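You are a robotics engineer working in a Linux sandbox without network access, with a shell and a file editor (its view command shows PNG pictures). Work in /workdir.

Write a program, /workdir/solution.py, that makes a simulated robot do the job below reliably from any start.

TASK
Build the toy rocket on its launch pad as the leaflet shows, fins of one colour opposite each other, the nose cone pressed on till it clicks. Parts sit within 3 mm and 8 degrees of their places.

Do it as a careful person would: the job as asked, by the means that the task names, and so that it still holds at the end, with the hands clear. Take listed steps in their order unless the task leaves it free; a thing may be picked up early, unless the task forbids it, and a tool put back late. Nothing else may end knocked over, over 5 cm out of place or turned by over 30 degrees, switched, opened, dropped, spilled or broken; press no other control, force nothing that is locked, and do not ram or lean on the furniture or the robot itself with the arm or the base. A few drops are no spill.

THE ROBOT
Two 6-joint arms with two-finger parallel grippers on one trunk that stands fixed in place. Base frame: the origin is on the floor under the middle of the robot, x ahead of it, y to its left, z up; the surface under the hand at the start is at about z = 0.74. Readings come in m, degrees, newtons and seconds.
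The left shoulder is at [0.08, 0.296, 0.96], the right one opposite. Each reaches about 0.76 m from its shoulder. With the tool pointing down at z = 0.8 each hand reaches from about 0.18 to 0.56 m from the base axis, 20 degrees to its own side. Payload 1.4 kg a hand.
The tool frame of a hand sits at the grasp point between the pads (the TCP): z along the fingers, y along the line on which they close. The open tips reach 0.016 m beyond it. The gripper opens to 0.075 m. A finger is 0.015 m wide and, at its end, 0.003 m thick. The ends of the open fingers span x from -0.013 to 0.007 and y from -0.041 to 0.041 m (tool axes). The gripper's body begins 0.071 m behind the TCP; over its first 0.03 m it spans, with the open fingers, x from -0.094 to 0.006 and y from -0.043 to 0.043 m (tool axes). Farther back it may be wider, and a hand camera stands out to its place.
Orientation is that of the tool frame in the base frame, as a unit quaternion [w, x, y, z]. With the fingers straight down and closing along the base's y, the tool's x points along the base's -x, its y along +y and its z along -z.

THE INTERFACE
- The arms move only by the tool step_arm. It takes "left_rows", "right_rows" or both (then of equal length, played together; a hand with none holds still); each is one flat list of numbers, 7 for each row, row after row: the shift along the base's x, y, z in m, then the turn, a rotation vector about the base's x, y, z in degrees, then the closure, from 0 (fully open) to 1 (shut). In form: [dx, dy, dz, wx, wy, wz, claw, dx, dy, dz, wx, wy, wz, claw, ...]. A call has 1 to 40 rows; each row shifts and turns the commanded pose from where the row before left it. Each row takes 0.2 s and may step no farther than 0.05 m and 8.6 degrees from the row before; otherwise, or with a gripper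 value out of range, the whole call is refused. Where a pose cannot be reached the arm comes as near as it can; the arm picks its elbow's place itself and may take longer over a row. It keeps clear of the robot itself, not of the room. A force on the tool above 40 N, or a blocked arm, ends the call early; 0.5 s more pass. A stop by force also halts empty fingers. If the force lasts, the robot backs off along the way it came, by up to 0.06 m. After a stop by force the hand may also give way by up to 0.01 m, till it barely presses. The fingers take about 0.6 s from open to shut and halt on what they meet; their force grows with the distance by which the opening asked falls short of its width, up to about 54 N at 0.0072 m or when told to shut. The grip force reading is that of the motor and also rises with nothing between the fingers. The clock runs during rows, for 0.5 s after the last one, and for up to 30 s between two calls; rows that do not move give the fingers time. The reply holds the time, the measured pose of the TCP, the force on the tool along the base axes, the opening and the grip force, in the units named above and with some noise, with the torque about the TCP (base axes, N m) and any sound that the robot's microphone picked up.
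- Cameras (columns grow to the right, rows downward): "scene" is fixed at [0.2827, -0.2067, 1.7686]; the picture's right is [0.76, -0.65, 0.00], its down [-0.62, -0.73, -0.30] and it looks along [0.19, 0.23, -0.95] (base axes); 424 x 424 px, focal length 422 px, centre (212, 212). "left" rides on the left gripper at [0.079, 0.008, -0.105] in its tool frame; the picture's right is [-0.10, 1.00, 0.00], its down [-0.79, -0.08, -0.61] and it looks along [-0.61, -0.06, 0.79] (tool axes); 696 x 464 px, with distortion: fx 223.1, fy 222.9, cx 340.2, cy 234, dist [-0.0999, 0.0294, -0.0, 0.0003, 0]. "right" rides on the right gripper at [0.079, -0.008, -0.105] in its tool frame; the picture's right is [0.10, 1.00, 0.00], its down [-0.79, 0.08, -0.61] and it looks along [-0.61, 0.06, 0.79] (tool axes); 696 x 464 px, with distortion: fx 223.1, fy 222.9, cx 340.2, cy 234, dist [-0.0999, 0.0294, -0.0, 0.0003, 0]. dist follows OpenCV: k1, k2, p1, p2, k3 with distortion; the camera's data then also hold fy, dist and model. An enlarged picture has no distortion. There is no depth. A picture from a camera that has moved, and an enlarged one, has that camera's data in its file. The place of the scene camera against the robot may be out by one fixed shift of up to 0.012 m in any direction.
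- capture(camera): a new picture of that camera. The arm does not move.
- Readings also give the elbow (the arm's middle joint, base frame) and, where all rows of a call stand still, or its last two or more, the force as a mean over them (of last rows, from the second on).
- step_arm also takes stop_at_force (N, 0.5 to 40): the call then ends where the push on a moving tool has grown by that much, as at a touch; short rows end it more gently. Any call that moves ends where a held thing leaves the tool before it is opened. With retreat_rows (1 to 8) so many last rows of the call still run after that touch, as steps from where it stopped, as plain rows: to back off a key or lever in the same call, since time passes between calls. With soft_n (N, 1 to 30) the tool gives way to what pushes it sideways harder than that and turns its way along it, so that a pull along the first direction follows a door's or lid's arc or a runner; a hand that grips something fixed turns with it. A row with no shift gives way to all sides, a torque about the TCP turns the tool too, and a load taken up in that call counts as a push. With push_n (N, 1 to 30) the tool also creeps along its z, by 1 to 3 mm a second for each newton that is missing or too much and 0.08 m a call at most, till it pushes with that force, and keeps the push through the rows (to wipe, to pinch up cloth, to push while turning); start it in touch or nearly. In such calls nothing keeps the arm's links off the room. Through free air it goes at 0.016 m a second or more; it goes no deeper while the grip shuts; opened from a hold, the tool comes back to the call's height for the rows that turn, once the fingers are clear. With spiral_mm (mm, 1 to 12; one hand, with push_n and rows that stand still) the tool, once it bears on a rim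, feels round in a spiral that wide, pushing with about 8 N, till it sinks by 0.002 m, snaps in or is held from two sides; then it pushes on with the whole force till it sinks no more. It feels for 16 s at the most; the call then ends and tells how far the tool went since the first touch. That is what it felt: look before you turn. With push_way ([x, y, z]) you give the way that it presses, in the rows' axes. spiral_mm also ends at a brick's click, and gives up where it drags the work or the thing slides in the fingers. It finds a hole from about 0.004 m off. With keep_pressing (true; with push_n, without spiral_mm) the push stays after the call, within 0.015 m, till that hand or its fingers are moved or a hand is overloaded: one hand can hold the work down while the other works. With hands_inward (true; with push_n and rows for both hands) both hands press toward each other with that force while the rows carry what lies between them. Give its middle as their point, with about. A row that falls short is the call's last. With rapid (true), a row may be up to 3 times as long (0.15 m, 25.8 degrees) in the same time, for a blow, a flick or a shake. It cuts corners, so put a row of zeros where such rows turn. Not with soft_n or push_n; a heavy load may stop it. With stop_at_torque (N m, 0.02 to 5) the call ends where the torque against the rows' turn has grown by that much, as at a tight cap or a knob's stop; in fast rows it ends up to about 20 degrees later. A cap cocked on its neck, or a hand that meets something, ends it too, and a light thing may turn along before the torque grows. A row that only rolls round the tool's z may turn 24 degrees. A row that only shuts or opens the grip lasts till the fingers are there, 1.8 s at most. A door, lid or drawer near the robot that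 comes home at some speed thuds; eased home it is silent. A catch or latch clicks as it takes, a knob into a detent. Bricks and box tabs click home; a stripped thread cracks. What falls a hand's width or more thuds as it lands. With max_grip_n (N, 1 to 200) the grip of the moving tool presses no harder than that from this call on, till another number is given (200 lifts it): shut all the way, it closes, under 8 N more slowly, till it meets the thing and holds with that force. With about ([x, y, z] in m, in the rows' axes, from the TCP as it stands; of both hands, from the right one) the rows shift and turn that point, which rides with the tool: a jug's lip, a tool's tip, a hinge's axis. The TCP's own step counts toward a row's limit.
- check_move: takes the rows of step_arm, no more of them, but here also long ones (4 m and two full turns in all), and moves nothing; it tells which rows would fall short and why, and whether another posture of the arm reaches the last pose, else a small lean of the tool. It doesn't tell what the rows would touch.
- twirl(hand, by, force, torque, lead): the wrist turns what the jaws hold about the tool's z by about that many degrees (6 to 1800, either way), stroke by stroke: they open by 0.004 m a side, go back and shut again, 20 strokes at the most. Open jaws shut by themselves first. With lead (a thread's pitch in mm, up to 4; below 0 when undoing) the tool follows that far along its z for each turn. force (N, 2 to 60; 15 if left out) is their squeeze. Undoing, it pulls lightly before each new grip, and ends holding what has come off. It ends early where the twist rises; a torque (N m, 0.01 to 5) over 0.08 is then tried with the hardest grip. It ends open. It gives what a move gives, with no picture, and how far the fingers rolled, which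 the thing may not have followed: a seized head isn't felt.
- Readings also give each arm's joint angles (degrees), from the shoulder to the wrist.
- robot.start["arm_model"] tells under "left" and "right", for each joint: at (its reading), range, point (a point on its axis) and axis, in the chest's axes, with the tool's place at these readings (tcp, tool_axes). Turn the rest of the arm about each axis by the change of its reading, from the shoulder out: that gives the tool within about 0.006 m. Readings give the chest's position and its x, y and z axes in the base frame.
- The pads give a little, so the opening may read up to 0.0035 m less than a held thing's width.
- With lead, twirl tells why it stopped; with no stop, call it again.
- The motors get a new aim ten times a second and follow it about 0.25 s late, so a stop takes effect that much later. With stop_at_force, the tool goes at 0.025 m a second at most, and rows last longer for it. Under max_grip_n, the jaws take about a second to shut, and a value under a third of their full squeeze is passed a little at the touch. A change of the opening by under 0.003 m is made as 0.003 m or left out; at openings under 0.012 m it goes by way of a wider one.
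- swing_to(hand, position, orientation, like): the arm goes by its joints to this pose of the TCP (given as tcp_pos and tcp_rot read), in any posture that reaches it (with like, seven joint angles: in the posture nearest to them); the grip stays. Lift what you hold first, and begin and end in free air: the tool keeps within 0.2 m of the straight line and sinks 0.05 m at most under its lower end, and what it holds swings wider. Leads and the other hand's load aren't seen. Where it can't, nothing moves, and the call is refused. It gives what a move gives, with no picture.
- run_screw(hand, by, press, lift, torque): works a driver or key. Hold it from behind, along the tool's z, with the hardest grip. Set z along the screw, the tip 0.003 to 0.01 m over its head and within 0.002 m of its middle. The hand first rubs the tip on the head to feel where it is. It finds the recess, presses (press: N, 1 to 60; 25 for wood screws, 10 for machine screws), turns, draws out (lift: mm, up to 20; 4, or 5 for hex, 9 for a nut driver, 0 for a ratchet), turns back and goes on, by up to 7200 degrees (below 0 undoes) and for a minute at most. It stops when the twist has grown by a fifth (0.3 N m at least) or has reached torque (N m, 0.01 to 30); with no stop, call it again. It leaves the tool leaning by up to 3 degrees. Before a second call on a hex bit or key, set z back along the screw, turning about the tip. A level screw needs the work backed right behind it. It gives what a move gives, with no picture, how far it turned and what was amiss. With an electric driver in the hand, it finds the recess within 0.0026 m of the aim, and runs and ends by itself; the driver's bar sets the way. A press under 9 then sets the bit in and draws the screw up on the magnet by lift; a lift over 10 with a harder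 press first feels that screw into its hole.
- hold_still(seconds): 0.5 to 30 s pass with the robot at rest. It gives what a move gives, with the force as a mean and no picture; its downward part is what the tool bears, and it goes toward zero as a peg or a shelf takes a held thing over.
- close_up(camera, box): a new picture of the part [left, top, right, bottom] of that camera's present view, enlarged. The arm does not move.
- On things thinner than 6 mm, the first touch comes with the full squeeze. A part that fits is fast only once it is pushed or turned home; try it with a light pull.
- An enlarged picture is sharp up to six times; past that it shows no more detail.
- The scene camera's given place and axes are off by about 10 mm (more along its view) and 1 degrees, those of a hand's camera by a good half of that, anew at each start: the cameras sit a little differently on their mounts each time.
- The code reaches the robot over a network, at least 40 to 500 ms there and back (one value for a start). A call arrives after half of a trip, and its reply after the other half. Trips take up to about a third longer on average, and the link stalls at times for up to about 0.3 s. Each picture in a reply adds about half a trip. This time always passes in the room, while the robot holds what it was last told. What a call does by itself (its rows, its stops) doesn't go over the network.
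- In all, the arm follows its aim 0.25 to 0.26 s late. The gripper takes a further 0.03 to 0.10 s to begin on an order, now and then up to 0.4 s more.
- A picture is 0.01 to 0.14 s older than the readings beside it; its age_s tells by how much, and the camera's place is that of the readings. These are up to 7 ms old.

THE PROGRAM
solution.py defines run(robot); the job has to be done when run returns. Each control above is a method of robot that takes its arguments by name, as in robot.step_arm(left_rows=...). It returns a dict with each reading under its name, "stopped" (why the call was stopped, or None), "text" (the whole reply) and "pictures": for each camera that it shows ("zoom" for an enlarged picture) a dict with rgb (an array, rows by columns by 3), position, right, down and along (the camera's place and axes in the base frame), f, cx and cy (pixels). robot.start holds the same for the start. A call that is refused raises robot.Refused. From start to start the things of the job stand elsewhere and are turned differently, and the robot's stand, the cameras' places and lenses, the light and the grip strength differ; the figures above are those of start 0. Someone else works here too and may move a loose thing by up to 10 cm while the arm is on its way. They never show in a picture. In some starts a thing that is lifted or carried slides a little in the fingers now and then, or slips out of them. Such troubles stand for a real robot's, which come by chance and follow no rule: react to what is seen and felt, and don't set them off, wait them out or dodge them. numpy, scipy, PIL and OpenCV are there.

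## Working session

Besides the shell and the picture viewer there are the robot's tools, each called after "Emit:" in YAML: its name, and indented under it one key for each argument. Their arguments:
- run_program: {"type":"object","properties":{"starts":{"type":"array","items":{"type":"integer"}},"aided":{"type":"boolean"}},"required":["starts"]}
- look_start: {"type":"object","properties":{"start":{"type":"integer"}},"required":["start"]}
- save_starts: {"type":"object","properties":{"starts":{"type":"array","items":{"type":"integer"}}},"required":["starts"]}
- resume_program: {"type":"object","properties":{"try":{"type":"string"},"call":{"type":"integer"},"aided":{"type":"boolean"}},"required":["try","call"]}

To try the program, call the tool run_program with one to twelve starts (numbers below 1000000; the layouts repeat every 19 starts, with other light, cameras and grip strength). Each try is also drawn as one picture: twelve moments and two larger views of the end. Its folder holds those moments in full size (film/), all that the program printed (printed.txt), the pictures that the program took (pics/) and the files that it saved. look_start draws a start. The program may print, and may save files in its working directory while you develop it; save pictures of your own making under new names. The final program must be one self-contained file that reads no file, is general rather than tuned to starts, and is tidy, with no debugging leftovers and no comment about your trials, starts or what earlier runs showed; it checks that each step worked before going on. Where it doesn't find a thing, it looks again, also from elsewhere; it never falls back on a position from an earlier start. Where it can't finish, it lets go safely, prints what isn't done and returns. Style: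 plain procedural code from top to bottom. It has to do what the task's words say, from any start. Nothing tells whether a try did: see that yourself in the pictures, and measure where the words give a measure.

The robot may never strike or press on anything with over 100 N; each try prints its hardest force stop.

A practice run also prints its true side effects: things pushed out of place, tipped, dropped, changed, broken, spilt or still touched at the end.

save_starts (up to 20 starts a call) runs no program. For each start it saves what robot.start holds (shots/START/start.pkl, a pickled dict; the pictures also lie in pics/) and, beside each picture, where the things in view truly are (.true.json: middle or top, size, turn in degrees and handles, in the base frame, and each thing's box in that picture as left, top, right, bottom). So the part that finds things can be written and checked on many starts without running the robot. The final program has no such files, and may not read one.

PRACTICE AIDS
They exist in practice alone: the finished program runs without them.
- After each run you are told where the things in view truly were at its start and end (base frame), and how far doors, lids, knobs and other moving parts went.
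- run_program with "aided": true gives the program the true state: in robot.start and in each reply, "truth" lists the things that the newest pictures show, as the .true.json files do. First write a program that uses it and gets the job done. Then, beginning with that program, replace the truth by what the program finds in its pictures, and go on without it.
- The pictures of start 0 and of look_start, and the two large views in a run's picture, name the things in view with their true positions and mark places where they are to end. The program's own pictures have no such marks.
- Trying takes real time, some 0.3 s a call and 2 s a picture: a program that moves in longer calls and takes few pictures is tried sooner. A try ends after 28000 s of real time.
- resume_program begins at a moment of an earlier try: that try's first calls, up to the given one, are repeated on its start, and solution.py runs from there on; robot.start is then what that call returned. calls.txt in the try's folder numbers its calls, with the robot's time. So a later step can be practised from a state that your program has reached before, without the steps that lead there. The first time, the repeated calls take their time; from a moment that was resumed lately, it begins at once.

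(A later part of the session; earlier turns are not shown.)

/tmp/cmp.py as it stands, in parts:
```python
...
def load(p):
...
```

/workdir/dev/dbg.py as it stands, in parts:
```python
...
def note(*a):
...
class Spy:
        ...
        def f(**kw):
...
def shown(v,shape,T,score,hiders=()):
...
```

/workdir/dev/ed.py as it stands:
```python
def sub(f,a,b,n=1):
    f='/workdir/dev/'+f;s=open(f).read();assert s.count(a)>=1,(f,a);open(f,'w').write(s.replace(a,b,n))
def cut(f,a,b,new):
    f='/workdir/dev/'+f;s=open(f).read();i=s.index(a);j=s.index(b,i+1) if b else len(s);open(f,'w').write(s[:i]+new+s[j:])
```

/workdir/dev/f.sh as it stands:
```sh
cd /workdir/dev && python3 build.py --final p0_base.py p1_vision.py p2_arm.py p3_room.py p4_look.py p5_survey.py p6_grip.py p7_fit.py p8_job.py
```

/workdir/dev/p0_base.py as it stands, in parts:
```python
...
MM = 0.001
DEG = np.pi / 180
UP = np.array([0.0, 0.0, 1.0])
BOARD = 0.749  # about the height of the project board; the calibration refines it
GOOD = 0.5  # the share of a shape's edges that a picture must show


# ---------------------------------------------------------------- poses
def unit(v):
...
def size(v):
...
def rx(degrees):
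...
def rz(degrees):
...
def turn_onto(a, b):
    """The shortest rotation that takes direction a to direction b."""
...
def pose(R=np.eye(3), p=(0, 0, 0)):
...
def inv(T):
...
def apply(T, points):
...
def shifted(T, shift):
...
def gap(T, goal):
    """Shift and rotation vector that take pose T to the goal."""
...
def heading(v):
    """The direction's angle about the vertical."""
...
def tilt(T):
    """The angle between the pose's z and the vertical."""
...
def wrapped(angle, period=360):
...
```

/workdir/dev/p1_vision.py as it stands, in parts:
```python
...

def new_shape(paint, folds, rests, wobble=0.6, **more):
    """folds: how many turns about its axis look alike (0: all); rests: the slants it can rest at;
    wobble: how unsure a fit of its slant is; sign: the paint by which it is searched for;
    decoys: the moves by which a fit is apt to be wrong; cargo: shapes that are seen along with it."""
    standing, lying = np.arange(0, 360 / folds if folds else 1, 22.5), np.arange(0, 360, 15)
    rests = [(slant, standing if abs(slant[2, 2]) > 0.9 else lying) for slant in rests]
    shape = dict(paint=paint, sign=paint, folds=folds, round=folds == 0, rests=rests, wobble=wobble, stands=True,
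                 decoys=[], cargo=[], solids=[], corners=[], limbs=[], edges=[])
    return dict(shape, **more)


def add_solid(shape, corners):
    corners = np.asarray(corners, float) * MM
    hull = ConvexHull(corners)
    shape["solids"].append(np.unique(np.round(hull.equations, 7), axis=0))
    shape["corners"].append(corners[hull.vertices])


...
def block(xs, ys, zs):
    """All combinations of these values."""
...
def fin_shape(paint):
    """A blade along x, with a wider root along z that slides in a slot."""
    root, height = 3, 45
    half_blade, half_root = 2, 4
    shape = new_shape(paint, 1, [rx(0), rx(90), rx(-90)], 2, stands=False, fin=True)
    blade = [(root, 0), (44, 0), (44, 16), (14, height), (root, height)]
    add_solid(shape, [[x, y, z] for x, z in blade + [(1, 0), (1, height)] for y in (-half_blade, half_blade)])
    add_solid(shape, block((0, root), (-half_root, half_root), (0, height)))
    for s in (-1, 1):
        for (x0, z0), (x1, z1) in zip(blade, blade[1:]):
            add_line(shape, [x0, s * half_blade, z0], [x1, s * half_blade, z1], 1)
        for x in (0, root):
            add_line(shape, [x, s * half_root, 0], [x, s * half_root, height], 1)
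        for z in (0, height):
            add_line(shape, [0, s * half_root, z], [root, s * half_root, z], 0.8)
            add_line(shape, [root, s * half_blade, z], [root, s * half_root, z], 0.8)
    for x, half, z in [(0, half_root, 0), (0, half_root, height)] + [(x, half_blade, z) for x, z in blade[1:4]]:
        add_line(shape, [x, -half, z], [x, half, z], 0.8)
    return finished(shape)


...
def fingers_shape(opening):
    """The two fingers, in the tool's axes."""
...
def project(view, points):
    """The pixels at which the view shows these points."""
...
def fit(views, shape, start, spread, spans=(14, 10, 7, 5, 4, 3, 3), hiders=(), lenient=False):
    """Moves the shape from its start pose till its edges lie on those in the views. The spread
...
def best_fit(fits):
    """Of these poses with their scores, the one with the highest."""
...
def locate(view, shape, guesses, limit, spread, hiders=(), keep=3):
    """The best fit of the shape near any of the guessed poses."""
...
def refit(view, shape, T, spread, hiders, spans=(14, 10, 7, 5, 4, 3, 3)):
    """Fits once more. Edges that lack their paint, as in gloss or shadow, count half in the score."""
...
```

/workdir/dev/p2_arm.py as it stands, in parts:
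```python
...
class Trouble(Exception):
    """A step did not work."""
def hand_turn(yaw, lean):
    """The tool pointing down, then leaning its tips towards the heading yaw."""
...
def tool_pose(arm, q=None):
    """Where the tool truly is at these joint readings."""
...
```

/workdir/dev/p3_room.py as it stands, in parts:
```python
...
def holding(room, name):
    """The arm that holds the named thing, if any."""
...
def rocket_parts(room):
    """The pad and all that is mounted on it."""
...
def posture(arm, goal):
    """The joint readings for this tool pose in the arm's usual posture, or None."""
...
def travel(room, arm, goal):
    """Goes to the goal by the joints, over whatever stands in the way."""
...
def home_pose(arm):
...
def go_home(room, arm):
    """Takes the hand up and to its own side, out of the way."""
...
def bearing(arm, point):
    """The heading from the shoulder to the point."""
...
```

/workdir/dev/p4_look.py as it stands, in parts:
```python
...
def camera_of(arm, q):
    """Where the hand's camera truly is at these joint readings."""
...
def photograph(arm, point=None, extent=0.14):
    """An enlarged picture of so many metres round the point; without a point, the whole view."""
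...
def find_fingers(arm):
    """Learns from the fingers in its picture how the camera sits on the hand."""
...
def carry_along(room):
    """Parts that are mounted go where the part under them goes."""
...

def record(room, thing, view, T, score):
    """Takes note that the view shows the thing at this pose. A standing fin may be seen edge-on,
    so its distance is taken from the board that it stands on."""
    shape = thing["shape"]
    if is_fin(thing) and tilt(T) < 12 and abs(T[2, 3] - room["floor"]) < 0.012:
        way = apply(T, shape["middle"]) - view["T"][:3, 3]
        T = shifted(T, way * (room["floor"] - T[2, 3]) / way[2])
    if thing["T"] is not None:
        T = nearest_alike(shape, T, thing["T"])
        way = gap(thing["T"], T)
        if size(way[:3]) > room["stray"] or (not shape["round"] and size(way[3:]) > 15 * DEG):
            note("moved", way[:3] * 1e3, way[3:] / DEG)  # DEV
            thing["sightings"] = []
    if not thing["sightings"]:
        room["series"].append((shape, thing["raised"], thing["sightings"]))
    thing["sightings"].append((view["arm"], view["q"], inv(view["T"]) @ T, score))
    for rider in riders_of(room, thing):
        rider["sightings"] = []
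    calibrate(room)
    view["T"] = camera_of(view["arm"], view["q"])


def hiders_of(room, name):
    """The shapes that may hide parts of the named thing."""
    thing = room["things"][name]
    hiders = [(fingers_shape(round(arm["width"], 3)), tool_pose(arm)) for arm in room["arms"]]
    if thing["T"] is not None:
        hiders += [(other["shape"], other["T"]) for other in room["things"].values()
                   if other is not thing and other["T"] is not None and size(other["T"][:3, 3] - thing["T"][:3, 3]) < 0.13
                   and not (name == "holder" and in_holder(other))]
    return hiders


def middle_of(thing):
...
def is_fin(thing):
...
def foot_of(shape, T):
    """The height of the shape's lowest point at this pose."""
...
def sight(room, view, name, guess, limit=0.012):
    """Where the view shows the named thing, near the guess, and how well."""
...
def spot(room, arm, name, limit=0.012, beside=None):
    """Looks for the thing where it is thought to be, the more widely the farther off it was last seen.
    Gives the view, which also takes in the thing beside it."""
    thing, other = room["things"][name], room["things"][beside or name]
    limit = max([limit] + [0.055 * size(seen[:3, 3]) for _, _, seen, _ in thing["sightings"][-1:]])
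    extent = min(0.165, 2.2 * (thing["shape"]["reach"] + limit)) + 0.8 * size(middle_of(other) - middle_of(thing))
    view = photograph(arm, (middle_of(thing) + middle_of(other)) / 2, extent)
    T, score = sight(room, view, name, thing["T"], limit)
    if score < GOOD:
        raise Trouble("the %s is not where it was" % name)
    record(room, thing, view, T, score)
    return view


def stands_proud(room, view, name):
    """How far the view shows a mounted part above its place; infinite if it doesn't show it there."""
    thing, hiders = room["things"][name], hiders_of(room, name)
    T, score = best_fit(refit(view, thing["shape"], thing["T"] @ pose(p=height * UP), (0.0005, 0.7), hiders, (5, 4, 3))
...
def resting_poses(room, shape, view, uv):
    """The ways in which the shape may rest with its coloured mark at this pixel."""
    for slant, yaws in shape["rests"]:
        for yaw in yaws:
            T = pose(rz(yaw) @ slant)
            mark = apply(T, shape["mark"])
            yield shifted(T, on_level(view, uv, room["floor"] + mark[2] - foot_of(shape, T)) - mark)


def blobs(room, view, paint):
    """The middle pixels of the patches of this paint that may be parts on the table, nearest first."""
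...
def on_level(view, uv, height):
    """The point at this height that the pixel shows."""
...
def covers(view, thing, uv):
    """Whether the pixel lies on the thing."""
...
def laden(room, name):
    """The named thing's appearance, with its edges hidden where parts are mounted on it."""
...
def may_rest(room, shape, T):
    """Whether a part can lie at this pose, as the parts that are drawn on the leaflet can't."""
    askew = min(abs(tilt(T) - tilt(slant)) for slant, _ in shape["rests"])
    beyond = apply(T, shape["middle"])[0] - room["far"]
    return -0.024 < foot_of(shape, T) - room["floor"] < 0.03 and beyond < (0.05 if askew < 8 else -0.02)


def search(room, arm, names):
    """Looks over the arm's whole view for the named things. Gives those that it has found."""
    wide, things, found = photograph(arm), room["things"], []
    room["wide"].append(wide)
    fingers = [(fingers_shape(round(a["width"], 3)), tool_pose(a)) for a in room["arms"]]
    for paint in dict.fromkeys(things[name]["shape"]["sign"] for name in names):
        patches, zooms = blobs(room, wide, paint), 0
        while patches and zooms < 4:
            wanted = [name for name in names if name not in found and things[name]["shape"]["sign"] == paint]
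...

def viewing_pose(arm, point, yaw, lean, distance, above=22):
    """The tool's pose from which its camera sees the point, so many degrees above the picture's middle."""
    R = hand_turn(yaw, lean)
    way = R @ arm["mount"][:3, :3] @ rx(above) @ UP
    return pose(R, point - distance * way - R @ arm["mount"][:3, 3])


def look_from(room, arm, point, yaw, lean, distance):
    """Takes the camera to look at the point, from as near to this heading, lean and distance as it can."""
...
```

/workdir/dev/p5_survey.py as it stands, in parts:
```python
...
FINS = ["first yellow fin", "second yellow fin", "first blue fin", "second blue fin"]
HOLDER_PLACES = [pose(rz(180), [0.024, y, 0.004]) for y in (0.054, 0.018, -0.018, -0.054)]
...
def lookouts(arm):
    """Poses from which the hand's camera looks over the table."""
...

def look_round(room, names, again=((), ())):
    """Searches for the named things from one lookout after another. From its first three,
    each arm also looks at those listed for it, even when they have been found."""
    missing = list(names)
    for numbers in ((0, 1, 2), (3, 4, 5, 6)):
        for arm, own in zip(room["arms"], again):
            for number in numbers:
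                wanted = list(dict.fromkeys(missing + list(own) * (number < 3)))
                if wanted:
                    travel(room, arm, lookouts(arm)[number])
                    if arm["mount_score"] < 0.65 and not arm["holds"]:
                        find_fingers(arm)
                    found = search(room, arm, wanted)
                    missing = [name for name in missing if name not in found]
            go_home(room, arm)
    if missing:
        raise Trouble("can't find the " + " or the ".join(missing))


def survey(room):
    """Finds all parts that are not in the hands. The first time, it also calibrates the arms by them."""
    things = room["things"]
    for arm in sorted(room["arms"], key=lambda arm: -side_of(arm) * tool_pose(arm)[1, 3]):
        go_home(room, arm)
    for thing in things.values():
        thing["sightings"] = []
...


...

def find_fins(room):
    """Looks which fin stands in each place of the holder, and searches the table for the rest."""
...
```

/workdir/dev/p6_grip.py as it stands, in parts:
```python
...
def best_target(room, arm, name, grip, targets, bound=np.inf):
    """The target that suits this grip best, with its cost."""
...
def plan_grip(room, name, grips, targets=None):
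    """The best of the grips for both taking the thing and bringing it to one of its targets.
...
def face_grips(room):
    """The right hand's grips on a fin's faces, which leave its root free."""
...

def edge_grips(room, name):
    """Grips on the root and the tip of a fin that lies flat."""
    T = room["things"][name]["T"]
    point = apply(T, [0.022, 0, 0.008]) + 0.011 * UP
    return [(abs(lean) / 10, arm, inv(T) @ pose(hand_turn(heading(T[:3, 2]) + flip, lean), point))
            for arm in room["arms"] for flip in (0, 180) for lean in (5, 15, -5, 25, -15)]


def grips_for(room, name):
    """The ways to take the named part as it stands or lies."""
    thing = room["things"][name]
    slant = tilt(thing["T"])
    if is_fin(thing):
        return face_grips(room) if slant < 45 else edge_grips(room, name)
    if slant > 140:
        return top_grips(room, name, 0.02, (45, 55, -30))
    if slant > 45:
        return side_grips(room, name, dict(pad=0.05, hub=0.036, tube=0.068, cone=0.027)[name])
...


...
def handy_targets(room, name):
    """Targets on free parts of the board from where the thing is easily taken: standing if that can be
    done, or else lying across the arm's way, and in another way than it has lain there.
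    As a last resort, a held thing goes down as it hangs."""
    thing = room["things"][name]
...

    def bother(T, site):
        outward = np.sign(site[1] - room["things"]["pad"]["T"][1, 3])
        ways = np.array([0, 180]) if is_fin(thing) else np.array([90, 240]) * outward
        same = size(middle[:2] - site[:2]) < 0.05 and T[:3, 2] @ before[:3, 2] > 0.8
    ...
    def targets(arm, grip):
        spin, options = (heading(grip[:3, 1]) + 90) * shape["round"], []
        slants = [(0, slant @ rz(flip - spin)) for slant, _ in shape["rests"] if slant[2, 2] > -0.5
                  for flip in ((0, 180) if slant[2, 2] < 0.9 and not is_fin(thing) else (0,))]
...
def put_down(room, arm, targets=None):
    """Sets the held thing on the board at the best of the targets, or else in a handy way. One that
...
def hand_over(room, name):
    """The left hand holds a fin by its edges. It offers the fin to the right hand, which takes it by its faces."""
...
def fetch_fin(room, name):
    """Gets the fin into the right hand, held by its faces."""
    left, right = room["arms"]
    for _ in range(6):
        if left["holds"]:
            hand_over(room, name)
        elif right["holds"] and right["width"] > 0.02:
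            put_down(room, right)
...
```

```bash
cd /workdir; cat runs/028_*/out.txt runs/030_*/out.txt runs/027_*/out.txt | grep "\] search" | sed 's/  */ /g; s/\[ /[/g; s/ \]/]/g' | python3 -c "
import sys,re,collections
H=collections.defaultdict(list)
for l in sys.stdin:
    m=re.search(r'search (.*) (left|right) \[(.*?)\] (\S+) \[(.*?)\] (\S+) (\S+)',l)
    if not m:continue
    n=m[1].split()[-1];s=float(m[4]);p=[float(x) for x in m[5].split()]
    if s>.5:H[n].append((s,p[0],float(m[6]),float(m[7])))
for n,L in H.items():
    print(n,len(L),'>.8:',sum(x[0]>.8 for x in L),'.7-.8:',sum(.7<x[0]<=.8 for x in L));print('  ',' '.join('%.2f@%.2f/%.0f'%x[:3] for x in sorted(L) if x[0]<=.7))
"
```

```text
hub 143 >.8: 126 .7-.8: 6
   0.52@0.26/1 0.57@0.35/1 0.60@0.26/1 0.60@0.24/0 0.60@0.36/0 0.65@0.40/5 0.66@0.27/4 0.67@0.40/3 0.68@0.36/1 0.68@0.24/0 0.70@0.39/3
holder 158 >.8: 92 .7-.8: 49
   0.52@0.34/3 0.55@0.35/2 0.60@0.35/1 0.61@0.37/2 0.62@0.45/0 0.63@0.44/0 0.63@0.30/3 0.63@0.36/0 0.64@0.30/3 0.64@0.30/3 0.64@0.31/3 0.64@0.30/3 0.64@0.41/0 0.65@0.31/3 0.65@0.44/1 0.65@0.43/1 0.69@0.35/1
cone 104 >.8: 79 .7-.8: 11
   0.50@0.26/103 0.50@0.55/113 0.51@0.51/110 0.53@0.40/105 0.53@0.51/105 0.53@0.47/103 0.54@0.51/110 0.55@0.52/103 0.56@0.22/104 0.57@0.56/109 0.57@0.44/103 0.59@0.57/108 0.66@0.59/102 0.69@0.36/104
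tube 71 >.8: 67 .7-.8: 3
   0.56@0.63/91
pad 107 >.8: 96 .7-.8: 4
   0.59@0.39/1 0.66@0.41/0 0.67@0.40/0 0.67@0.42/1 0.67@0.40/1 0.67@0.40/1 0.69@0.41/1
fin 27 >.8: 7 .7-.8: 0
   0.51@0.42/8 0.51@0.41/81 0.56@0.33/93 0.56@0.23/1 0.57@0.33/93 0.57@0.40/2 0.57@0.40/3 0.58@0.40/2 0.58@0.40/2 0.58@0.40/2 0.58@0.39/103 0.58@0.40/2 0.61@0.40/3 0.62@0.40/3 0.62@0.40/3 0.62@0.32/85 0.65@0.40/2 0.68@0.31/84 0.68@0.31/84 0.69@0.33/94
```

```bash
cd /workdir/dev; cat > /tmp/e.py <<'E'
from ed import *
sub('p0_base.py','''must show
''','''must show
SURE = 0.7  # and the share from which a search looks no further
''')
cut('p1_vision.py','def new_shape(','def add_solid(','''def new_shape(paint, folds, rests, wobble=0.6, **more):
    """folds: how many turns about its axis look alike (0: all); rests: the slants it can rest at, and leans:
    those at which it may lean on something; wobble: how unsure a fit of its slant is; sign: the paint by which
    it is searched for; decoys: the moves by which a fit is apt to be wrong; cargo: shapes seen along with it."""
    shape = dict(paint=paint, sign=paint, folds=folds, round=folds == 0, rests=rests, leans=[], wobble=wobble,
                 stands=True, decoys=[], cargo=[], solids=[], corners=[], limbs=[], edges=[])
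    return dict(shape, **more)


''')
sub('p1_vision.py','''    shape = new_shape(paint, 1, [rx(0), rx(90), rx(-90)], 2, stands=False, fin=True)''','''    shape = new_shape(paint, 1, [rx(0), rx(90), rx(-90)], 2, stands=False, fin=True,
                      leans=[rx(s * angle) for s in (-1, 1) for angle in (22, 45, 68, 112)])''')
cut('p4_look.py','''    for slant, yaws in shape["rests"]:''','''            T = pose(rz(yaw) @ slant)''','''    for slant in shape["rests"] + shape["leans"]:
        standing = np.arange(0, 360 / shape["folds"] if shape["folds"] else 1, 22.5)
        for yaw in standing if abs(slant[2, 2]) > 0.99 else np.arange(0, 360, 15):
''')
sub('p4_look.py','''for slant, _ in shape["rests"])''','''for slant in shape["rests"])''')
sub('p6_grip.py','''for slant, _ in shape["rests"] if''','''for slant in shape["rests"] if''')
E
PYTHONPATH=. python3 /tmp/e.py; cat > o15.py <<'E'
import sys,glob,pickle,builtins,time
builtins.note=lambda *a:None;builtins.shown=lambda *a:None
from p8_job import *
np.set_printoptions(precision=3,suppress=True)
d='/workdir/runs/030_start225';V=pickle.load(open(d+'/dbg.pkl','rb'))['views'];F=sorted(glob.glob(d+'/pics/*_zoom.png'))
room=pickle.load(open(d+'/ck_5.pkl','rb'))[0];th=room['things'];sh=fin_shape('yellow')
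hid=[(th[n]['shape'],th[n]['T']) for n in('holder','first blue fin','second blue fin')]
for v in V[100:]:
    if not v['fits'] or v['fits'][0][0]!='yellow' or v['fits'][0][1]>.05:continue
    view=dict(rgb=cv2.GaussianBlur(cv2.imread(F[v['n']-1])[...,::-1].astype(np.float32),(0,0),.8),maps={},f=v['f'],c=v['c'],T=v['T'])
    if size(apply(v['fits'][0][3],sh['middle'])[:2]-[.307,-.207])>.1 or v['n']>180:continue
    fing=[(fingers_shape(round(v['width'],3)),v['tool'])]
    out='%d %s old %.2f'%(v['n'],v['side'],v['fits'][0][4])
    for H,keep in((fing,4),(fing,10),(fing+hid,10)):
        t=time.time();G=list(resting_poses(room,sh,view,project(view,np.array([.307,-.207,.772]))))
        T,_=locate(view,sh,G,.04,(.03,5),H,keep=keep);T,s=refit(view,sh,T,(.03,5),H,(7,5,4,3))
        out+=' | %.2f %s t%.0f y%.0f %.0fs'%(s,(apply(T,sh['middle'])*1e3).round(),tilt(T),heading(T[:3,0]),time.time()-t)
    print(out,flush=True)
E
python3 o15.py
```

```text
102 left old 0.44 | 0.72 [ 307. -218.  766.] t40 y-175 3s | 0.72 [ 307. -218.  766.] t40 y-175 3s | 0.94 [ 327. -239.  751.] t69 y52 3s
107 left old 0.57 | 0.59 [ 303. -205.  777.] t11 y-180 3s | 0.73 [ 303. -212.  773.] t54 y175 3s | 0.89 [ 303. -260.  758.] t93 y-91 3s
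109 right old 0.24 | 0.88 [ 307. -205.  772.] t50 y176 3s | 0.88 [ 307. -205.  772.] t50 y176 4s | 0.95 [ 308. -205.  770.] t50 y177 3s
119 left old 0.49 | 0.71 [ 308. -218.  766.] t40 y-175 3s | 0.71 [ 308. -218.  766.] t40 y-175 3s | 0.94 [ 326. -234.  755.] t68 y51 4s
124 left old 0.56 | 0.61 [ 302. -213.  772.] t27 y-178 3s | 0.69 [ 303. -301.  726.] t94 y-92 3s | 0.99 [ 303. -261.  752.] t93 y-91 3s
126 right old 0.25 | 0.90 [ 307. -205.  772.] t50 y176 3s | 0.90 [ 307. -205.  772.] t50 y176 3s | 0.76 [ 346. -203.  738.] t94 y83 4s
142 left old 0.42 | 0.71 [ 307. -218.  766.] t40 y-175 3s | 0.71 [ 307. -218.  766.] t40 y-175 3s | 0.94 [ 327. -238.  752.] t69 y52 3s
147 left old 0.46 | 0.60 [ 303. -241.  761.] t104 y-92 3s | 0.69 [ 303. -303.  726.] t95 y-92 3s | 0.92 [ 302. -264.  756.] t93 y-91 3s
150 right old 0.25 | 0.08 [ 322. -205.  746.] t18 y120 4s | 0.25 [ 301. -207.  783.] t8 y-43 4s | 0.08 [ 321. -216.  744.] t112 y60 4s
151 right old 0.44 | 0.77 [ 307. -206.  770.] t51 y175 4s | 0.77 [ 307. -206.  770.] t51 y175 4s | 0.55 [ 332. -208.  745.] t87 y-24 5s
154 right old 0.31 | 0.82 [ 307. -204.  768.] t50 y176 4s | 0.82 [ 307. -204.  768.] t50 y176 4s | 0.66 [ 328. -184.  744.] t110 y-20 4s
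161 right old 0.43 | 0.76 [ 304. -205.  772.] t50 y177 4s | 0.77 [ 304. -204.  771.] t50 y176 5s | 0.08 [ 307. -199.  740.] t112 y-76 5s
163 left old 0.09 | 0.29 [ 309. -216.  767.] t26 y165 4s | 0.39 [ 315. -244.  742.] t66 y-177 4s | 0.93 [ 313. -240.  751.] t46 y178 4s
166 left old 0.68 | 0.81 [ 297. -174.  796.] t48 y-177 2s | 0.81 [ 297. -174.  796.] t48 y-177 2s | 0.32 [ 312. -232.  756.] t42 y-14 2s
175 right old 0.44 | 0.82 [ 306. -205.  770.] t50 y176 3s | 0.82 [ 306. -205.  770.] t50 y176 4s | 1.00 [ 330. -205.  729.] t111 y-167 4s
176 right old 0.27 | 0.50 [ 309. -203.  761.] t52 y176 4s | 0.50 [ 309. -203.  761.] t52 y176 4s | 0.26 [ 328. -187.  733.] t91 y73 3s
178 right old 0.36 | 0.79 [ 304. -202.  771.] t50 y176 4s | 0.79 [ 304. -202.  771.] t50 y176 4s | 0.41 [ 317. -190.  755.] t44 y60 3s
```

```bash
cd /workdir/dev; cat > /tmp/e.py <<'E'
from ed import *
cut('p4_look.py','def record(','''    if thing["T"] is not None:
        T = nearest_alike''','''def record(room, thing, view, T, score):
    """Takes note that the view shows the thing at this pose."""
    shape = thing["shape"]
''')
sub('p4_look.py','''def hiders_of(room, name):
    """The shapes that may hide parts of the named thing."""
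    thing = room["things"][name]
    hiders = [(fingers_shape(round(arm["width"], 3)), tool_pose(arm)) for arm in room["arms"]]
''','''def fingers_of(room):
    """The shapes and poses of both hands' fingers."""
    return [(fingers_shape(round(arm["width"], 3)), tool_pose(arm)) for arm in room["arms"]]


def hiders_of(room, name):
    """The shapes that may hide parts of the named thing."""
    thing, hiders = room["things"][name], fingers_of(room)
''')
sub('p4_look.py','''    Gives the view, which also takes in the thing beside it."""''','''    Gives the view, which also takes in the thing beside it. A fin that is seen edge-on shows
    little of its distance, so it keeps its height."""''')
sub('p4_look.py','''        raise Trouble("the %s is not where it was" % name)
    record(room, thing, view, T, score)
    return view
''','''        raise Trouble("the %s is not where it was" % name)
    middle = apply(T, thing["shape"]["middle"])
    way = unit(middle - view["T"][:3, 3])
    if is_fin(thing) and abs(way @ T[:3, 1]) < 0.3:
        T = shifted(T, way * np.clip((middle - middle_of(thing))[2] / max(-way[2], 0.3), -0.015, 0.015))
    record(room, thing, view, T, score)
    return view
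''')
cut('p4_look.py','def search(','def viewing_pose(','''def find_near(room, view, shape, point, guesses=()):
    """The best fit of a shape that rests in any way near the point."""
    guesses, hiders = [*resting_poses(room, shape, view, project(view, point)), *guesses], fingers_of(room)
    T, _ = locate(view, shape, guesses, 0.04, (0.03, 5), hiders, keep=4 + len(shape["leans"]) // 2)
    return refit(view, shape, T, (0.03, 5), hiders, (7, 5, 4, 3))


def believable(room, name, T, score, scores):
    """Whether a fit shows the named thing. It must not be a fin's twin, nor a worse fit than one elsewhere."""
    thing = room["things"][name]
    middle = apply(T, thing["shape"]["middle"])
    twin = any(other is not thing and other["T"] is not None and is_fin(other) and size(middle_of(other) - middle) < 0.02
               and other["shape"]["paint"] == thing["shape"]["paint"] for other in room["things"].values())
    worse = name in scores and size(middle - middle_of(thing)) > room["stray"] and score < min(scores[name], 0.8)
    return score > 0.55 and may_rest(room, thing["shape"], T) and not twin and not worse


def search(room, arm, names, scores):
    """Looks over the arm's whole view for the named things. The scores keep how well each has been seen."""
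    wide, things, seen = photograph(arm), room["things"], {}
    room["wide"].append(wide)
    for paint in dict.fromkeys(things[name]["shape"]["sign"] for name in names):
        patches, zooms = blobs(room, wide, paint), 0
        while patches and zooms < 4:
            wanted = [name for name in names if seen.get(name, 0) < SURE and things[name]["shape"]["sign"] == paint]
            if not wanted:
                break
            wide["T"] = camera_of(arm, wide["q"])
            known = {name: thing for name, thing in things.items() if thing["T"] is not None}
            uv = patches.pop(np.argmin([sum(covers(wide, thing, uv) * (-3 if name in wanted else 1)
                                            for name, thing in known.items()) for uv in patches]))
            if any(covers(wide, known[name], uv) for name in seen):
                continue
            point, reach = on_level(wide, uv, room["floor"] + 0.025), max(things[name]["shape"]["reach"] for name in wanted)
            view, fits = photograph(arm, point, 0.035 + 2.2 * reach), []
            zooms += 1
            for name in wanted:
                T, score = find_near(room, view, laden(room, name), point, [things[name]["T"]] * (name in known))
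                shown(view, laden(room, name), T, score)  # DEV
                note("search", name, arm["side"], point, score, T[:3, 3], tilt(T), foot_of(things[name]["shape"], T))  # DEV
                if believable(room, name, T, score, scores):
                    fits.append((score, name, T))
            if fits:
                score, name, T = max(fits, key=lambda f: f[0])
                record(room, things[name], view, T, score)
                seen[name], scores[name] = score, max(score, scores.get(name, 0))


''')
cut('p5_survey.py','def look_round(','def survey(','''def look_round(room, names, again=((), ())):
    """Searches for the named things from one lookout after another, till each has been seen well. From its
    first three, each arm also looks at those listed for it, even when they have been."""
    scores = {}
    for numbers in ((0, 1, 2), (3, 4, 5, 6)):
        for arm, own in zip(room["arms"], again):
            for number in numbers:
                wanted = list(dict.fromkeys([name for name in names if scores.get(name, 0) < SURE] + list(own) * (number < 3)))
                if wanted:
                    travel(room, arm, lookouts(arm)[number])
                    if arm["mount_score"] < 0.65 and not arm["holds"]:
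                        find_fingers(arm)
                    search(room, arm, wanted, scores)
            go_home(room, arm)
    missing = [name for name in names if name not in scores]
    if missing:
        raise Trouble("can't find the " + " or the ".join(missing))


''')
cut('p5_survey.py','def find_fins(',None,'''def size_up(room, name):
    """A loose fin may lean on something, and one view can mistake how. This fits it to two close views."""
    fin = room["things"][name]
    shape, point, views, starts = fin["shape"], middle_of(fin), [], [fin["T"]]
    arm = room["arms"][int(point[1] < 0.04)]
    go_home(room, arm["other"])
    for aside in (35, -35):
        look_from(room, arm, point, bearing(arm, point) + aside, 10, 0.22)
        views.append(photograph(arm, point, 0.14))
        T, _ = find_near(room, views[-1], shape, point, [fin["T"]])
        way = unit(apply(T, shape["middle"]) - views[-1]["T"][:3, 3])
        starts += [shifted(T, depth * way) for depth in np.arange(-0.02, 0.021, 0.005)]
    T, score = best_fit(fit(views, shape, start, (0.01, 5)) for start in starts)
    for view in views: shown(view, shape, T, score)  # DEV
    note("size up", name, score, apply(T, shape["middle"]), tilt(T), heading(T[:3, 0]), gap(fin["T"], T) / [MM, MM, MM, DEG, DEG, DEG])  # DEV
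    if score > 0.4:
        fin["sightings"] = []
        record(room, fin, views[-1], T, score)


def find_fins(room):
    """Looks which fin stands in each place of the holder, and searches the table for the rest."""
    arm, things, holder = room["arms"][1], room["things"], room["things"]["holder"]
    names = [name for name in FINS if name not in rocket_parts(room) and not holding(room, name)]
    places = list(HOLDER_PLACES)
    for aside in (45, -40):
        if not names:
            return
        go_home(room, room["arms"][0])
        look_from(room, arm, middle_of(holder) + 0.015 * UP, aside, 10, 0.22)
        view = photograph(arm, middle_of(holder), 0.165)
        T, score = sight(room, view, "holder", holder["T"], 0.02)
        if score > GOOD:
            record(room, holder, view, T, score)
        for place in list(places):
            hiders = [(holder["shape"], holder["T"])]
            hiders += [(fin_shape("blue"), holder["T"] @ other) for other in HOLDER_PLACES if other is not place]
            fits = [(locate(view, things[name]["shape"], [holder["T"] @ place], 0.006, (0.002, 2), hiders)[1], name)
                    for name in names]
            score, name = max(fits, key=lambda f: f[0], default=(0, None))
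            note("fin", name, np.array([f[0] for f in fits]))  # DEV
            if score > 0.45:
                things[name].update(on=("holder", place), sightings=[])
                names, places = [n for n in names if n != name], [p for p in places if p is not place]
        for name in names:
            things[name].update(on=None, T=None, sightings=[])
        carry_along(room)
    go_home(room, arm)
    look_round(room, names)
    for name in names:
        size_up(room, name)
''')
cut('p6_grip.py','def edge_grips(','''    if slant > 140:''','''def edge_grips(room, name):
    """Grips from above on the root and the tip of a fin that is not in the holder."""
    T, grips = room["things"][name]["T"], []
    slope = turn_onto(T[:3, 0] * [1, 1, 0], T[:3, 0])
    for side, lean, height in block((-90, 90), (5, 15, -5, 25, -15), (0.008, 0.013)):
        tool = pose(slope @ hand_turn(heading(T[:3, 0]) + side, lean), apply(T, [0.022, 0, height]) + 0.011 * UP)
        grips.append((abs(lean) / 10 + 100 * height + 12 * (tilt(T) < 65), inv(T) @ tool))
    return [(cost, arm, grip) for arm in room["arms"] for cost, grip in grips]


def grips_for(room, name):
    """The ways to take the named part as it stands or lies."""
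    thing = room["things"][name]
    slant = tilt(thing["T"])
    if is_fin(thing):
        return face_grips(room) * int(slant < 65) + edge_grips(room, name) * int(not thing["on"])
''')
sub('p6_grip.py','''        outward = np.sign(site[1] - room["things"]["pad"]["T"][1, 3])
''','''        if is_fin(thing) and tilt(T) < 45:
            return abs(wrapped(heading(-T[:3, 0]) - bearing(room["arms"][1], site))) / 8 + 25 * (site[1] > 0.1)
        outward = np.sign(site[1] - room["things"]["pad"]["T"][1, 3])
''')
sub('p6_grip.py','''    As a last resort, a held thing goes down as it hangs."""''','''    A standing fin points its tip at the right arm. As a last resort, a held thing goes down as it hangs."""''')
sub('p6_grip.py','''        if left["holds"]:
            hand_over(room, name)
''','''        if left["holds"] and abs(left["grip"][2, 1]) > 0.85:
            hand_over(room, name)
        elif left["holds"]:
            put_down(room, left)
''')
sub('p6_grip.py','''    """Gets the fin into the right hand, held by its faces."""''','''    """Gets the fin into the right hand, held by its faces. One that is held by its edges is handed over,
    if the left hand's fingers leave room for that, or else set down anew."""''')
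E
PYTHONPATH=. python3 /tmp/e.py; cat > o16.py <<'E'
import sys,glob,pickle,builtins,time
builtins.note=lambda *a:print('   ',*a);builtins.shown=lambda *a:None
from p8_job import *
import p5_survey as P5
np.set_printoptions(precision=3,suppress=True,linewidth=200)
d='/workdir/runs/030_start225';V=pickle.load(open(d+'/dbg.pkl','rb'))['views'];F=sorted(glob.glob(d+'/pics/*_zoom.png'))
room=pickle.load(open(d+'/ck_5.pkl','rb'))[0];th=room['things'];name='second yellow fin'
for n,t in th.items():t['shape']=fin_shape(t['shape']['paint']) if is_fin(t) else globals()[n+'_shape']()
for a in room['arms']:a['q']=posture(a,home_pose(a))
def view(n):
    v=V[n-1];return dict(rgb=cv2.GaussianBlur(cv2.imread(F[n-1])[...,::-1].astype(np.float32),(0,0),.8),maps={},f=v['f'],c=v['c'],T=v['T'],arm=room['arms'][1],q=v['q'])
P5.go_home=P5.look_from=lambda *a:None
P5.record=lambda room,t,v,T,s:t.update(T=T)
for pair in((98,99),(116,117)):
    Q=[view(n) for n in pair];P5.photograph=lambda *a:Q.pop(0)
    th[name].update(on=None,T=pose(rz(185)@rx(40),[.33,-.2,.75]));t=time.time();size_up(room,name);print(time.time()-t)
def show(tag):
    g=[(c+5*(a is room['arms'][1]),a,G) for c,a,G in grips_for(room,name)]
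    print(tag)
    for sub in([x for x in g if abs(x[2][1,1])>.9],[x for x in g if abs(x[2][1,1])<.5]):
        if sub:
            c,a,G=plan_grip(room,name,sub)
            if a and abs(G[1,1])<.5:
                c,T=best_target(room,a,name,G,handy_targets(room,name));print('    -> target',c,T is not None and (T[:3,3],tilt(T),heading(T[:3,0])))
builtins.note=lambda *a:print('   ',*a) if a[0]=='plan' else None
show('as found')
H=th['holder']['T']
for k in(0,2):
  for ang in(-50,-25,25,50,75):
    th[name]['T']=H@HOLDER_PLACES[k]@pose(rx(ang),[0,0,.003 if abs(ang)<60 else .009]);show('%d %d'%(k,ang))
E
python3 o16.py
```

```text
    size up second yellow fin 0.7544038353272094 [ 0.306 -0.207  0.775] 53.8510457854088 176.21697823812576 [ -2.487  10.179  10.283  93.76    4.67  -10.641]
7.729538917541504
    size up second yellow fin 0.7444598413168345 [ 0.305 -0.207  0.776] 54.08359587270107 176.1558612173963 [ -2.632  10.186  10.602  93.989   4.709 -10.785]
8.63337755203247
as found
    plan second yellow fin 45.03096888054856 right [ 0.177  0.786 -0.593] [33.  0. 32.]
    plan second yellow fin 19.24354215382039 left [-0.106 -0.416 -0.903] [22.941 -8.859 14.453]
    -> target 13.793972110931403 (array([0.363, 0.305, 0.752]), np.float64(90.0), np.float64(-75.00000000000003))
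0 -50
    plan second yellow fin 46.89085186736033 right [ 0.24  0.73 -0.64] [33.  0. 32.]
    plan second yellow fin 17.240231002517906 left [-0.034 -0.257 -0.966] [22.098 -8.372 15.134]
    -> target 17.452395694042576 (array([0.36 , 0.282, 0.752]), np.float64(90.0), np.float64(-30.00000000000003))
0 -25
    plan second yellow fin 43.97072455035712 right [ 0.205  0.391 -0.897] [33.  0. 32.]
    plan second yellow fin 17.240233357267233 left [-0.034 -0.257 -0.966] [22.098 -4.573 18.004]
    -> target 4.054223686052376 (array([ 0.421, -0.154,  0.748]), np.float64(8.537736462515939e-07), np.float64(-165.0))
0 25
    plan second yellow fin 9.483570520142047 right [ 0.243 -0.437 -0.866] [30.5  0.  32. ]
    plan second yellow fin 17.04815900492363 left [-0.034 -0.257 -0.966] [22.098  4.724 17.933]
    -> target 39.280823948246514 (array([0.401, 0.309, 0.748]), np.float64(0.0), np.float64(-120.00000000000001))
0 50
    plan second yellow fin inf
    plan second yellow fin 16.813343987698136 left [-0.017 -0.086 -0.996] [22.098  8.48  15.006]
    -> target 32.03178236959994 (array([ 0.415, -0.187,  0.752]), np.float64(90.0), np.float64(165.0))
0 75
    plan second yellow fin 4.491962306829575 left [-0.017 -0.086 -0.996] [22.098 10.646 15.766]
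    -> target 13.918062059330344 (array([0.42 , 0.298, 0.752]), np.float64(90.0), np.float64(-120.00000000000001))
2 -50
    plan second yellow fin inf
    plan second yellow fin 18.240313207284686 left [-0.049 -0.42  -0.906] [22.098 -8.372 15.134]
    -> target 16.54997379661221 (array([0.359, 0.29 , 0.752]), np.float64(90.0), np.float64(-45.000000000000014))
2 -25
    plan second yellow fin 44.71920015697213 right [ 0.205  0.391 -0.897] [33.  0. 32.]
    plan second yellow fin 18.196072198339326 left [-0.049 -0.42  -0.906] [22.098 -4.573 18.004]
    -> target 15.026462056287336 (array([ 0.421, -0.154,  0.748]), np.float64(8.537736462515939e-07), np.float64(-165.0))
2 25
    plan second yellow fin 43.21782725417243 right [ 0.124 -0.437 -0.891] [33.  0. 32.]
    plan second yellow fin 18.431578287436498 left [-0.049 -0.42  -0.906] [22.098  4.724 17.933]
    -> target 37.42647413129856 (array([0.401, 0.309, 0.748]), np.float64(0.0), np.float64(-120.00000000000001))
2 50
    plan second yellow fin 44.59012649330972 right [ 0.214 -0.762 -0.612] [30.5  0.  32. ]
    plan second yellow fin 18.64241138871596 left [-0.049 -0.42  -0.906] [22.098  8.48  15.006]
    -> target 45.464712672667744 (array([0.409, 0.301, 0.748]), np.float64(0.0), np.float64(-149.99999999999997))
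2 75
    plan second yellow fin 6.349597507855107 left [-0.049 -0.42  -0.906] [22.098 10.646 10.766]
    -> target 28.913101689909787 (array([ 0.43 , -0.152,  0.752]), np.float64(90.0), np.float64(-120.00000000000001))
```

```bash
cd /workdir/dev && ls && wc -l p*.py && cat b.sh f.sh && cat dbg.py
```

```text
a.png
b.png
b.sh
build.py
bundle.py
c.png
cal.py
cal2.py
cal3.py
cams.pkl
col.py
dbg.py
e1.py
e2.py
e3.py
e4.py
e5.py
ed.py
end.py
f.sh
f1.py
f2.py
f3.py
fits.pkl
g1.py
g2.py
geo.py
k1.py
kin.py
l.sh
l1.py
l2.py
lab.py
maprows.pkl
mont.py
o1.py
o10.py
o11.py
o12.py
o13.py
o14.py
o15.py
o16.py
o2.py
o3.py
o4.py
o5.py
o5a.txt
o5b.txt
o6.py
o7.py
o8.py
o9.py
ok.npy
old
p0_base.py
p1_vision.py
p2_arm.py
p3_room.py
p4_look.py
p5_survey.py
p6_grip.py
p7_fit.py
p8_job.py
plot.py
q1.py
q2.py
q3.py
reach.py
s.sh
sheet.py
sheet0.png
sheet1.png
t1.py
truths.txt
tv.py
v.py
vis.py
x1.py
x2.py
x3.py
x4.py
x5.py
x6.py
x7.py
x8.py
x9.py
x_drop.py
x_map.py
x_put.py
x_sync.py
z.py
   116 p0_base.py
   389 p1_vision.py
   216 p2_arm.py
   145 p3_room.py
   334 p4_look.py
   142 p5_survey.py
   420 p6_grip.py
   154 p7_fit.py
   344 p8_job.py
    12 plot.py
  2272 total
cd /workdir/dev && python3 build.py p0_base.py p1_vision.py p2_arm.py p3_room.py p4_look.py p5_survey.py "$@" dbg.py && python3 -c "
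import sys;sys.path.insert(0,'/workdir');import solution" && rm -rf /workdir/__pycache__
cd /workdir/dev && python3 build.py --final p0_base.py p1_vision.py p2_arm.py p3_room.py p4_look.py p5_survey.py p6_grip.py p7_fit.py p8_job.py
import pickle, time, os, traceback
np.set_printoptions(precision=3,suppress=True,linewidth=220)
DBG=dict(n=0,calls=0,truth={},t0=time.time(),views=[],room=None,clock=0)
def note(*a):
    with open('out.txt','a') as f: f.write('[%d|%d] '%(DBG['calls'],DBG['n'])+' '.join(('%.3g'%x if isinstance(x,float) else str(np.round(x,3 if np.abs(x).max()<1.2 else 1)) if isinstance(x,np.ndarray) and x.size else str(x)) for x in a)+'\n')
class Spy:
    Refused=None
    def __init__(s,r):
        s.r=r;s.start=r.start;s.Refused=r.Refused;s.take(r.start)
    def take(s,r):
        for t in r.get('truth') or []:
            DBG['truth'].setdefault(t['name'],[]).append((DBG['calls'],t))
    def __getattr__(s,k):
        def f(**kw):
            if DBG['calls']>CAP:raise KeyError('cap')
            r=getattr(s.r,k)(**kw);DBG['calls']+=1;s.take(r)
            extra=[l for l in r['text'].split('\n') if not l.startswith(('left_','right_','clock','chest')) and 'times; it has' not in l and 'joints allow' not in l and 'head pan' not in l]
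            if extra or r.get('stopped'):note('  >>',k,{a:b for a,b in kw.items() if 'rows' not in a},r.get('stopped'),extra)
            if k=='close_up':DBG['pic']=r['pictures']['zoom']
            return r
        return f
def _draw(v,m,T,img,hiders=(),col=None):
    e=seen_edges(v,m,T,hiders)
    if len(e['points']):
        uv,n=in_picture(v,e,T)
        for (x,y),p,r in zip(uv.clip(-99,999),e['paints'],e['rim']): cv2.circle(img,(int(x*16),int(y*16)),14,col or ((255,255,255) if p else (255,0,255) if r else (0,255,255)),-1,cv2.LINE_AA,4)
_photograph=photograph
def photograph(arm,*a,**k):
    v=_photograph(arm,*a,**k);DBG['n']+=1;v['n']=DBG['n'];v['raw']=DBG['pic']['rgb'];v['drawn']=v['raw'].copy()
    os.makedirs('v',exist_ok=True);cv2.imwrite('v/%03d.jpg'%v['n'],v['raw'][...,::-1],[1,92])
    DBG['views'].append(dict(n=v['n'],call=DBG['calls'],side=arm['side'],f=v['f'],c=v['c'],T=v['T'],q=v['q'],tool=tool_pose(arm),width=arm['width'],fits=[]))
    return v
def shown(v,shape,T,score,hiders=()):
    _draw(v,shape,T,v['drawn'],hiders);v['k']=v.get('k',0)+1
    cv2.putText(v['drawn'],'%d %s %.2f'%(v['n'],shape['sign'],score),(5,24*v['k']),0,.75,(255,255,0),2)
    cv2.imwrite('v/%03d.jpg'%v['n'],v['drawn'][...,::-1],[1,92])
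    DBG['views'][v['n']-1]['fits'].append((shape['sign'],shape['reach'],v['T'].copy(),T,score))
_play=play
def play(arm,aims,**k):
    _play(arm,aims,**k);r=arm['reply'];h=arm['side']
    DBG.setdefault('plays',[]).append(dict(call=DBG['calls'],side=h,aim=arm['aim'].copy(),q=arm['q'].copy(),w=np.r_[r.get(h+'_mean force',r[h+'_ft_force']),r[h+'_wrist_torque']],J=chain(arm,arm['q'])[1],holds=arm['holds'],clock=r['clock']))
    return r
NAMES={'pad':'launch pad','hub':'fin hub','tube':'rocket body tube','cone':'nose cone','holder':'fin holder'}
def versus(room):
    for n,t in room['things'].items():
        if t['T'] is None: note('   ',n,'not found');continue
        L=DBG['truth'].get(NAMES.get(n,n.split()[-2:][0]+' rocket fin'))
        c=middle_of(t)
        if not L: note('   ',n,c,tilt(t['T']));continue
        tr=min((x for k,x in L if k==L[-1][0]),key=lambda x:size(c-x['centre']))
        note('   ',n,c,'err',(c-tr['centre'])*1e3,'tilt',tilt(t['T']),tr['tilt'],'yaw',heading(t['T'][:3,0]),tr['yaw'],'n',len(t['sightings']))
    for a in room['arms']:note('   ',a['side'],a['errors'][:6]/DEG,a['errors'][6:9]*1e3,a['errors'][9:]/DEG,'slack',a['slack'].ravel()/DEG)
    note('    floor',room['floor']*1e3-700,'far',room['far'],'cpu',time.process_time())
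def checkpoint(room,tag):
    r=dict(room);r['wide']=[];robot=room['arms'][0]['robot']
    keep=[(a['reply'],a['lens']) for a in room['arms']]
    for a in room['arms']:
        a['robot']=None;a['reply']={k:v for k,v in a['reply'].items() if k!='pictures'}
    pickle.dump((r,DBG['calls'],DBG['n']),open('ck_%s.pkl'%tag,'wb'))
    for a in room['arms']:a['robot']=robot
    note('CHECKPOINT',tag,DBG['calls'])
def restore(robot,path):
    room,DBG['calls'],DBG['n0']=pickle.load(open('/workdir/runs/'+path,'rb'))
    for a in room['arms']:a['robot']=robot;a.setdefault('clicked',False);a.setdefault('adrift',False);a['other']=[b for b in room['arms'] if b is not a][0]
    return room
_run=run
def run(robot):
    try:_run(Spy(robot))
    except Exception:note(traceback.format_exc());print(traceback.format_exc()[-600:])
    pickle.dump(dict(views=DBG['views'],truth=DBG['truth'],plays=DBG.get('plays')),open('dbg.pkl','wb'));note('END',time.time()-DBG['t0'],time.process_time())
CAP=1300
RESUME=None
def resumed(robot,room,steps):
    return (room,steps) if not RESUME else (restore(robot,'%s/ck_%d.pkl'%RESUME),steps[RESUME[1]:])
if RESUME: new_room=lambda robot:None
```

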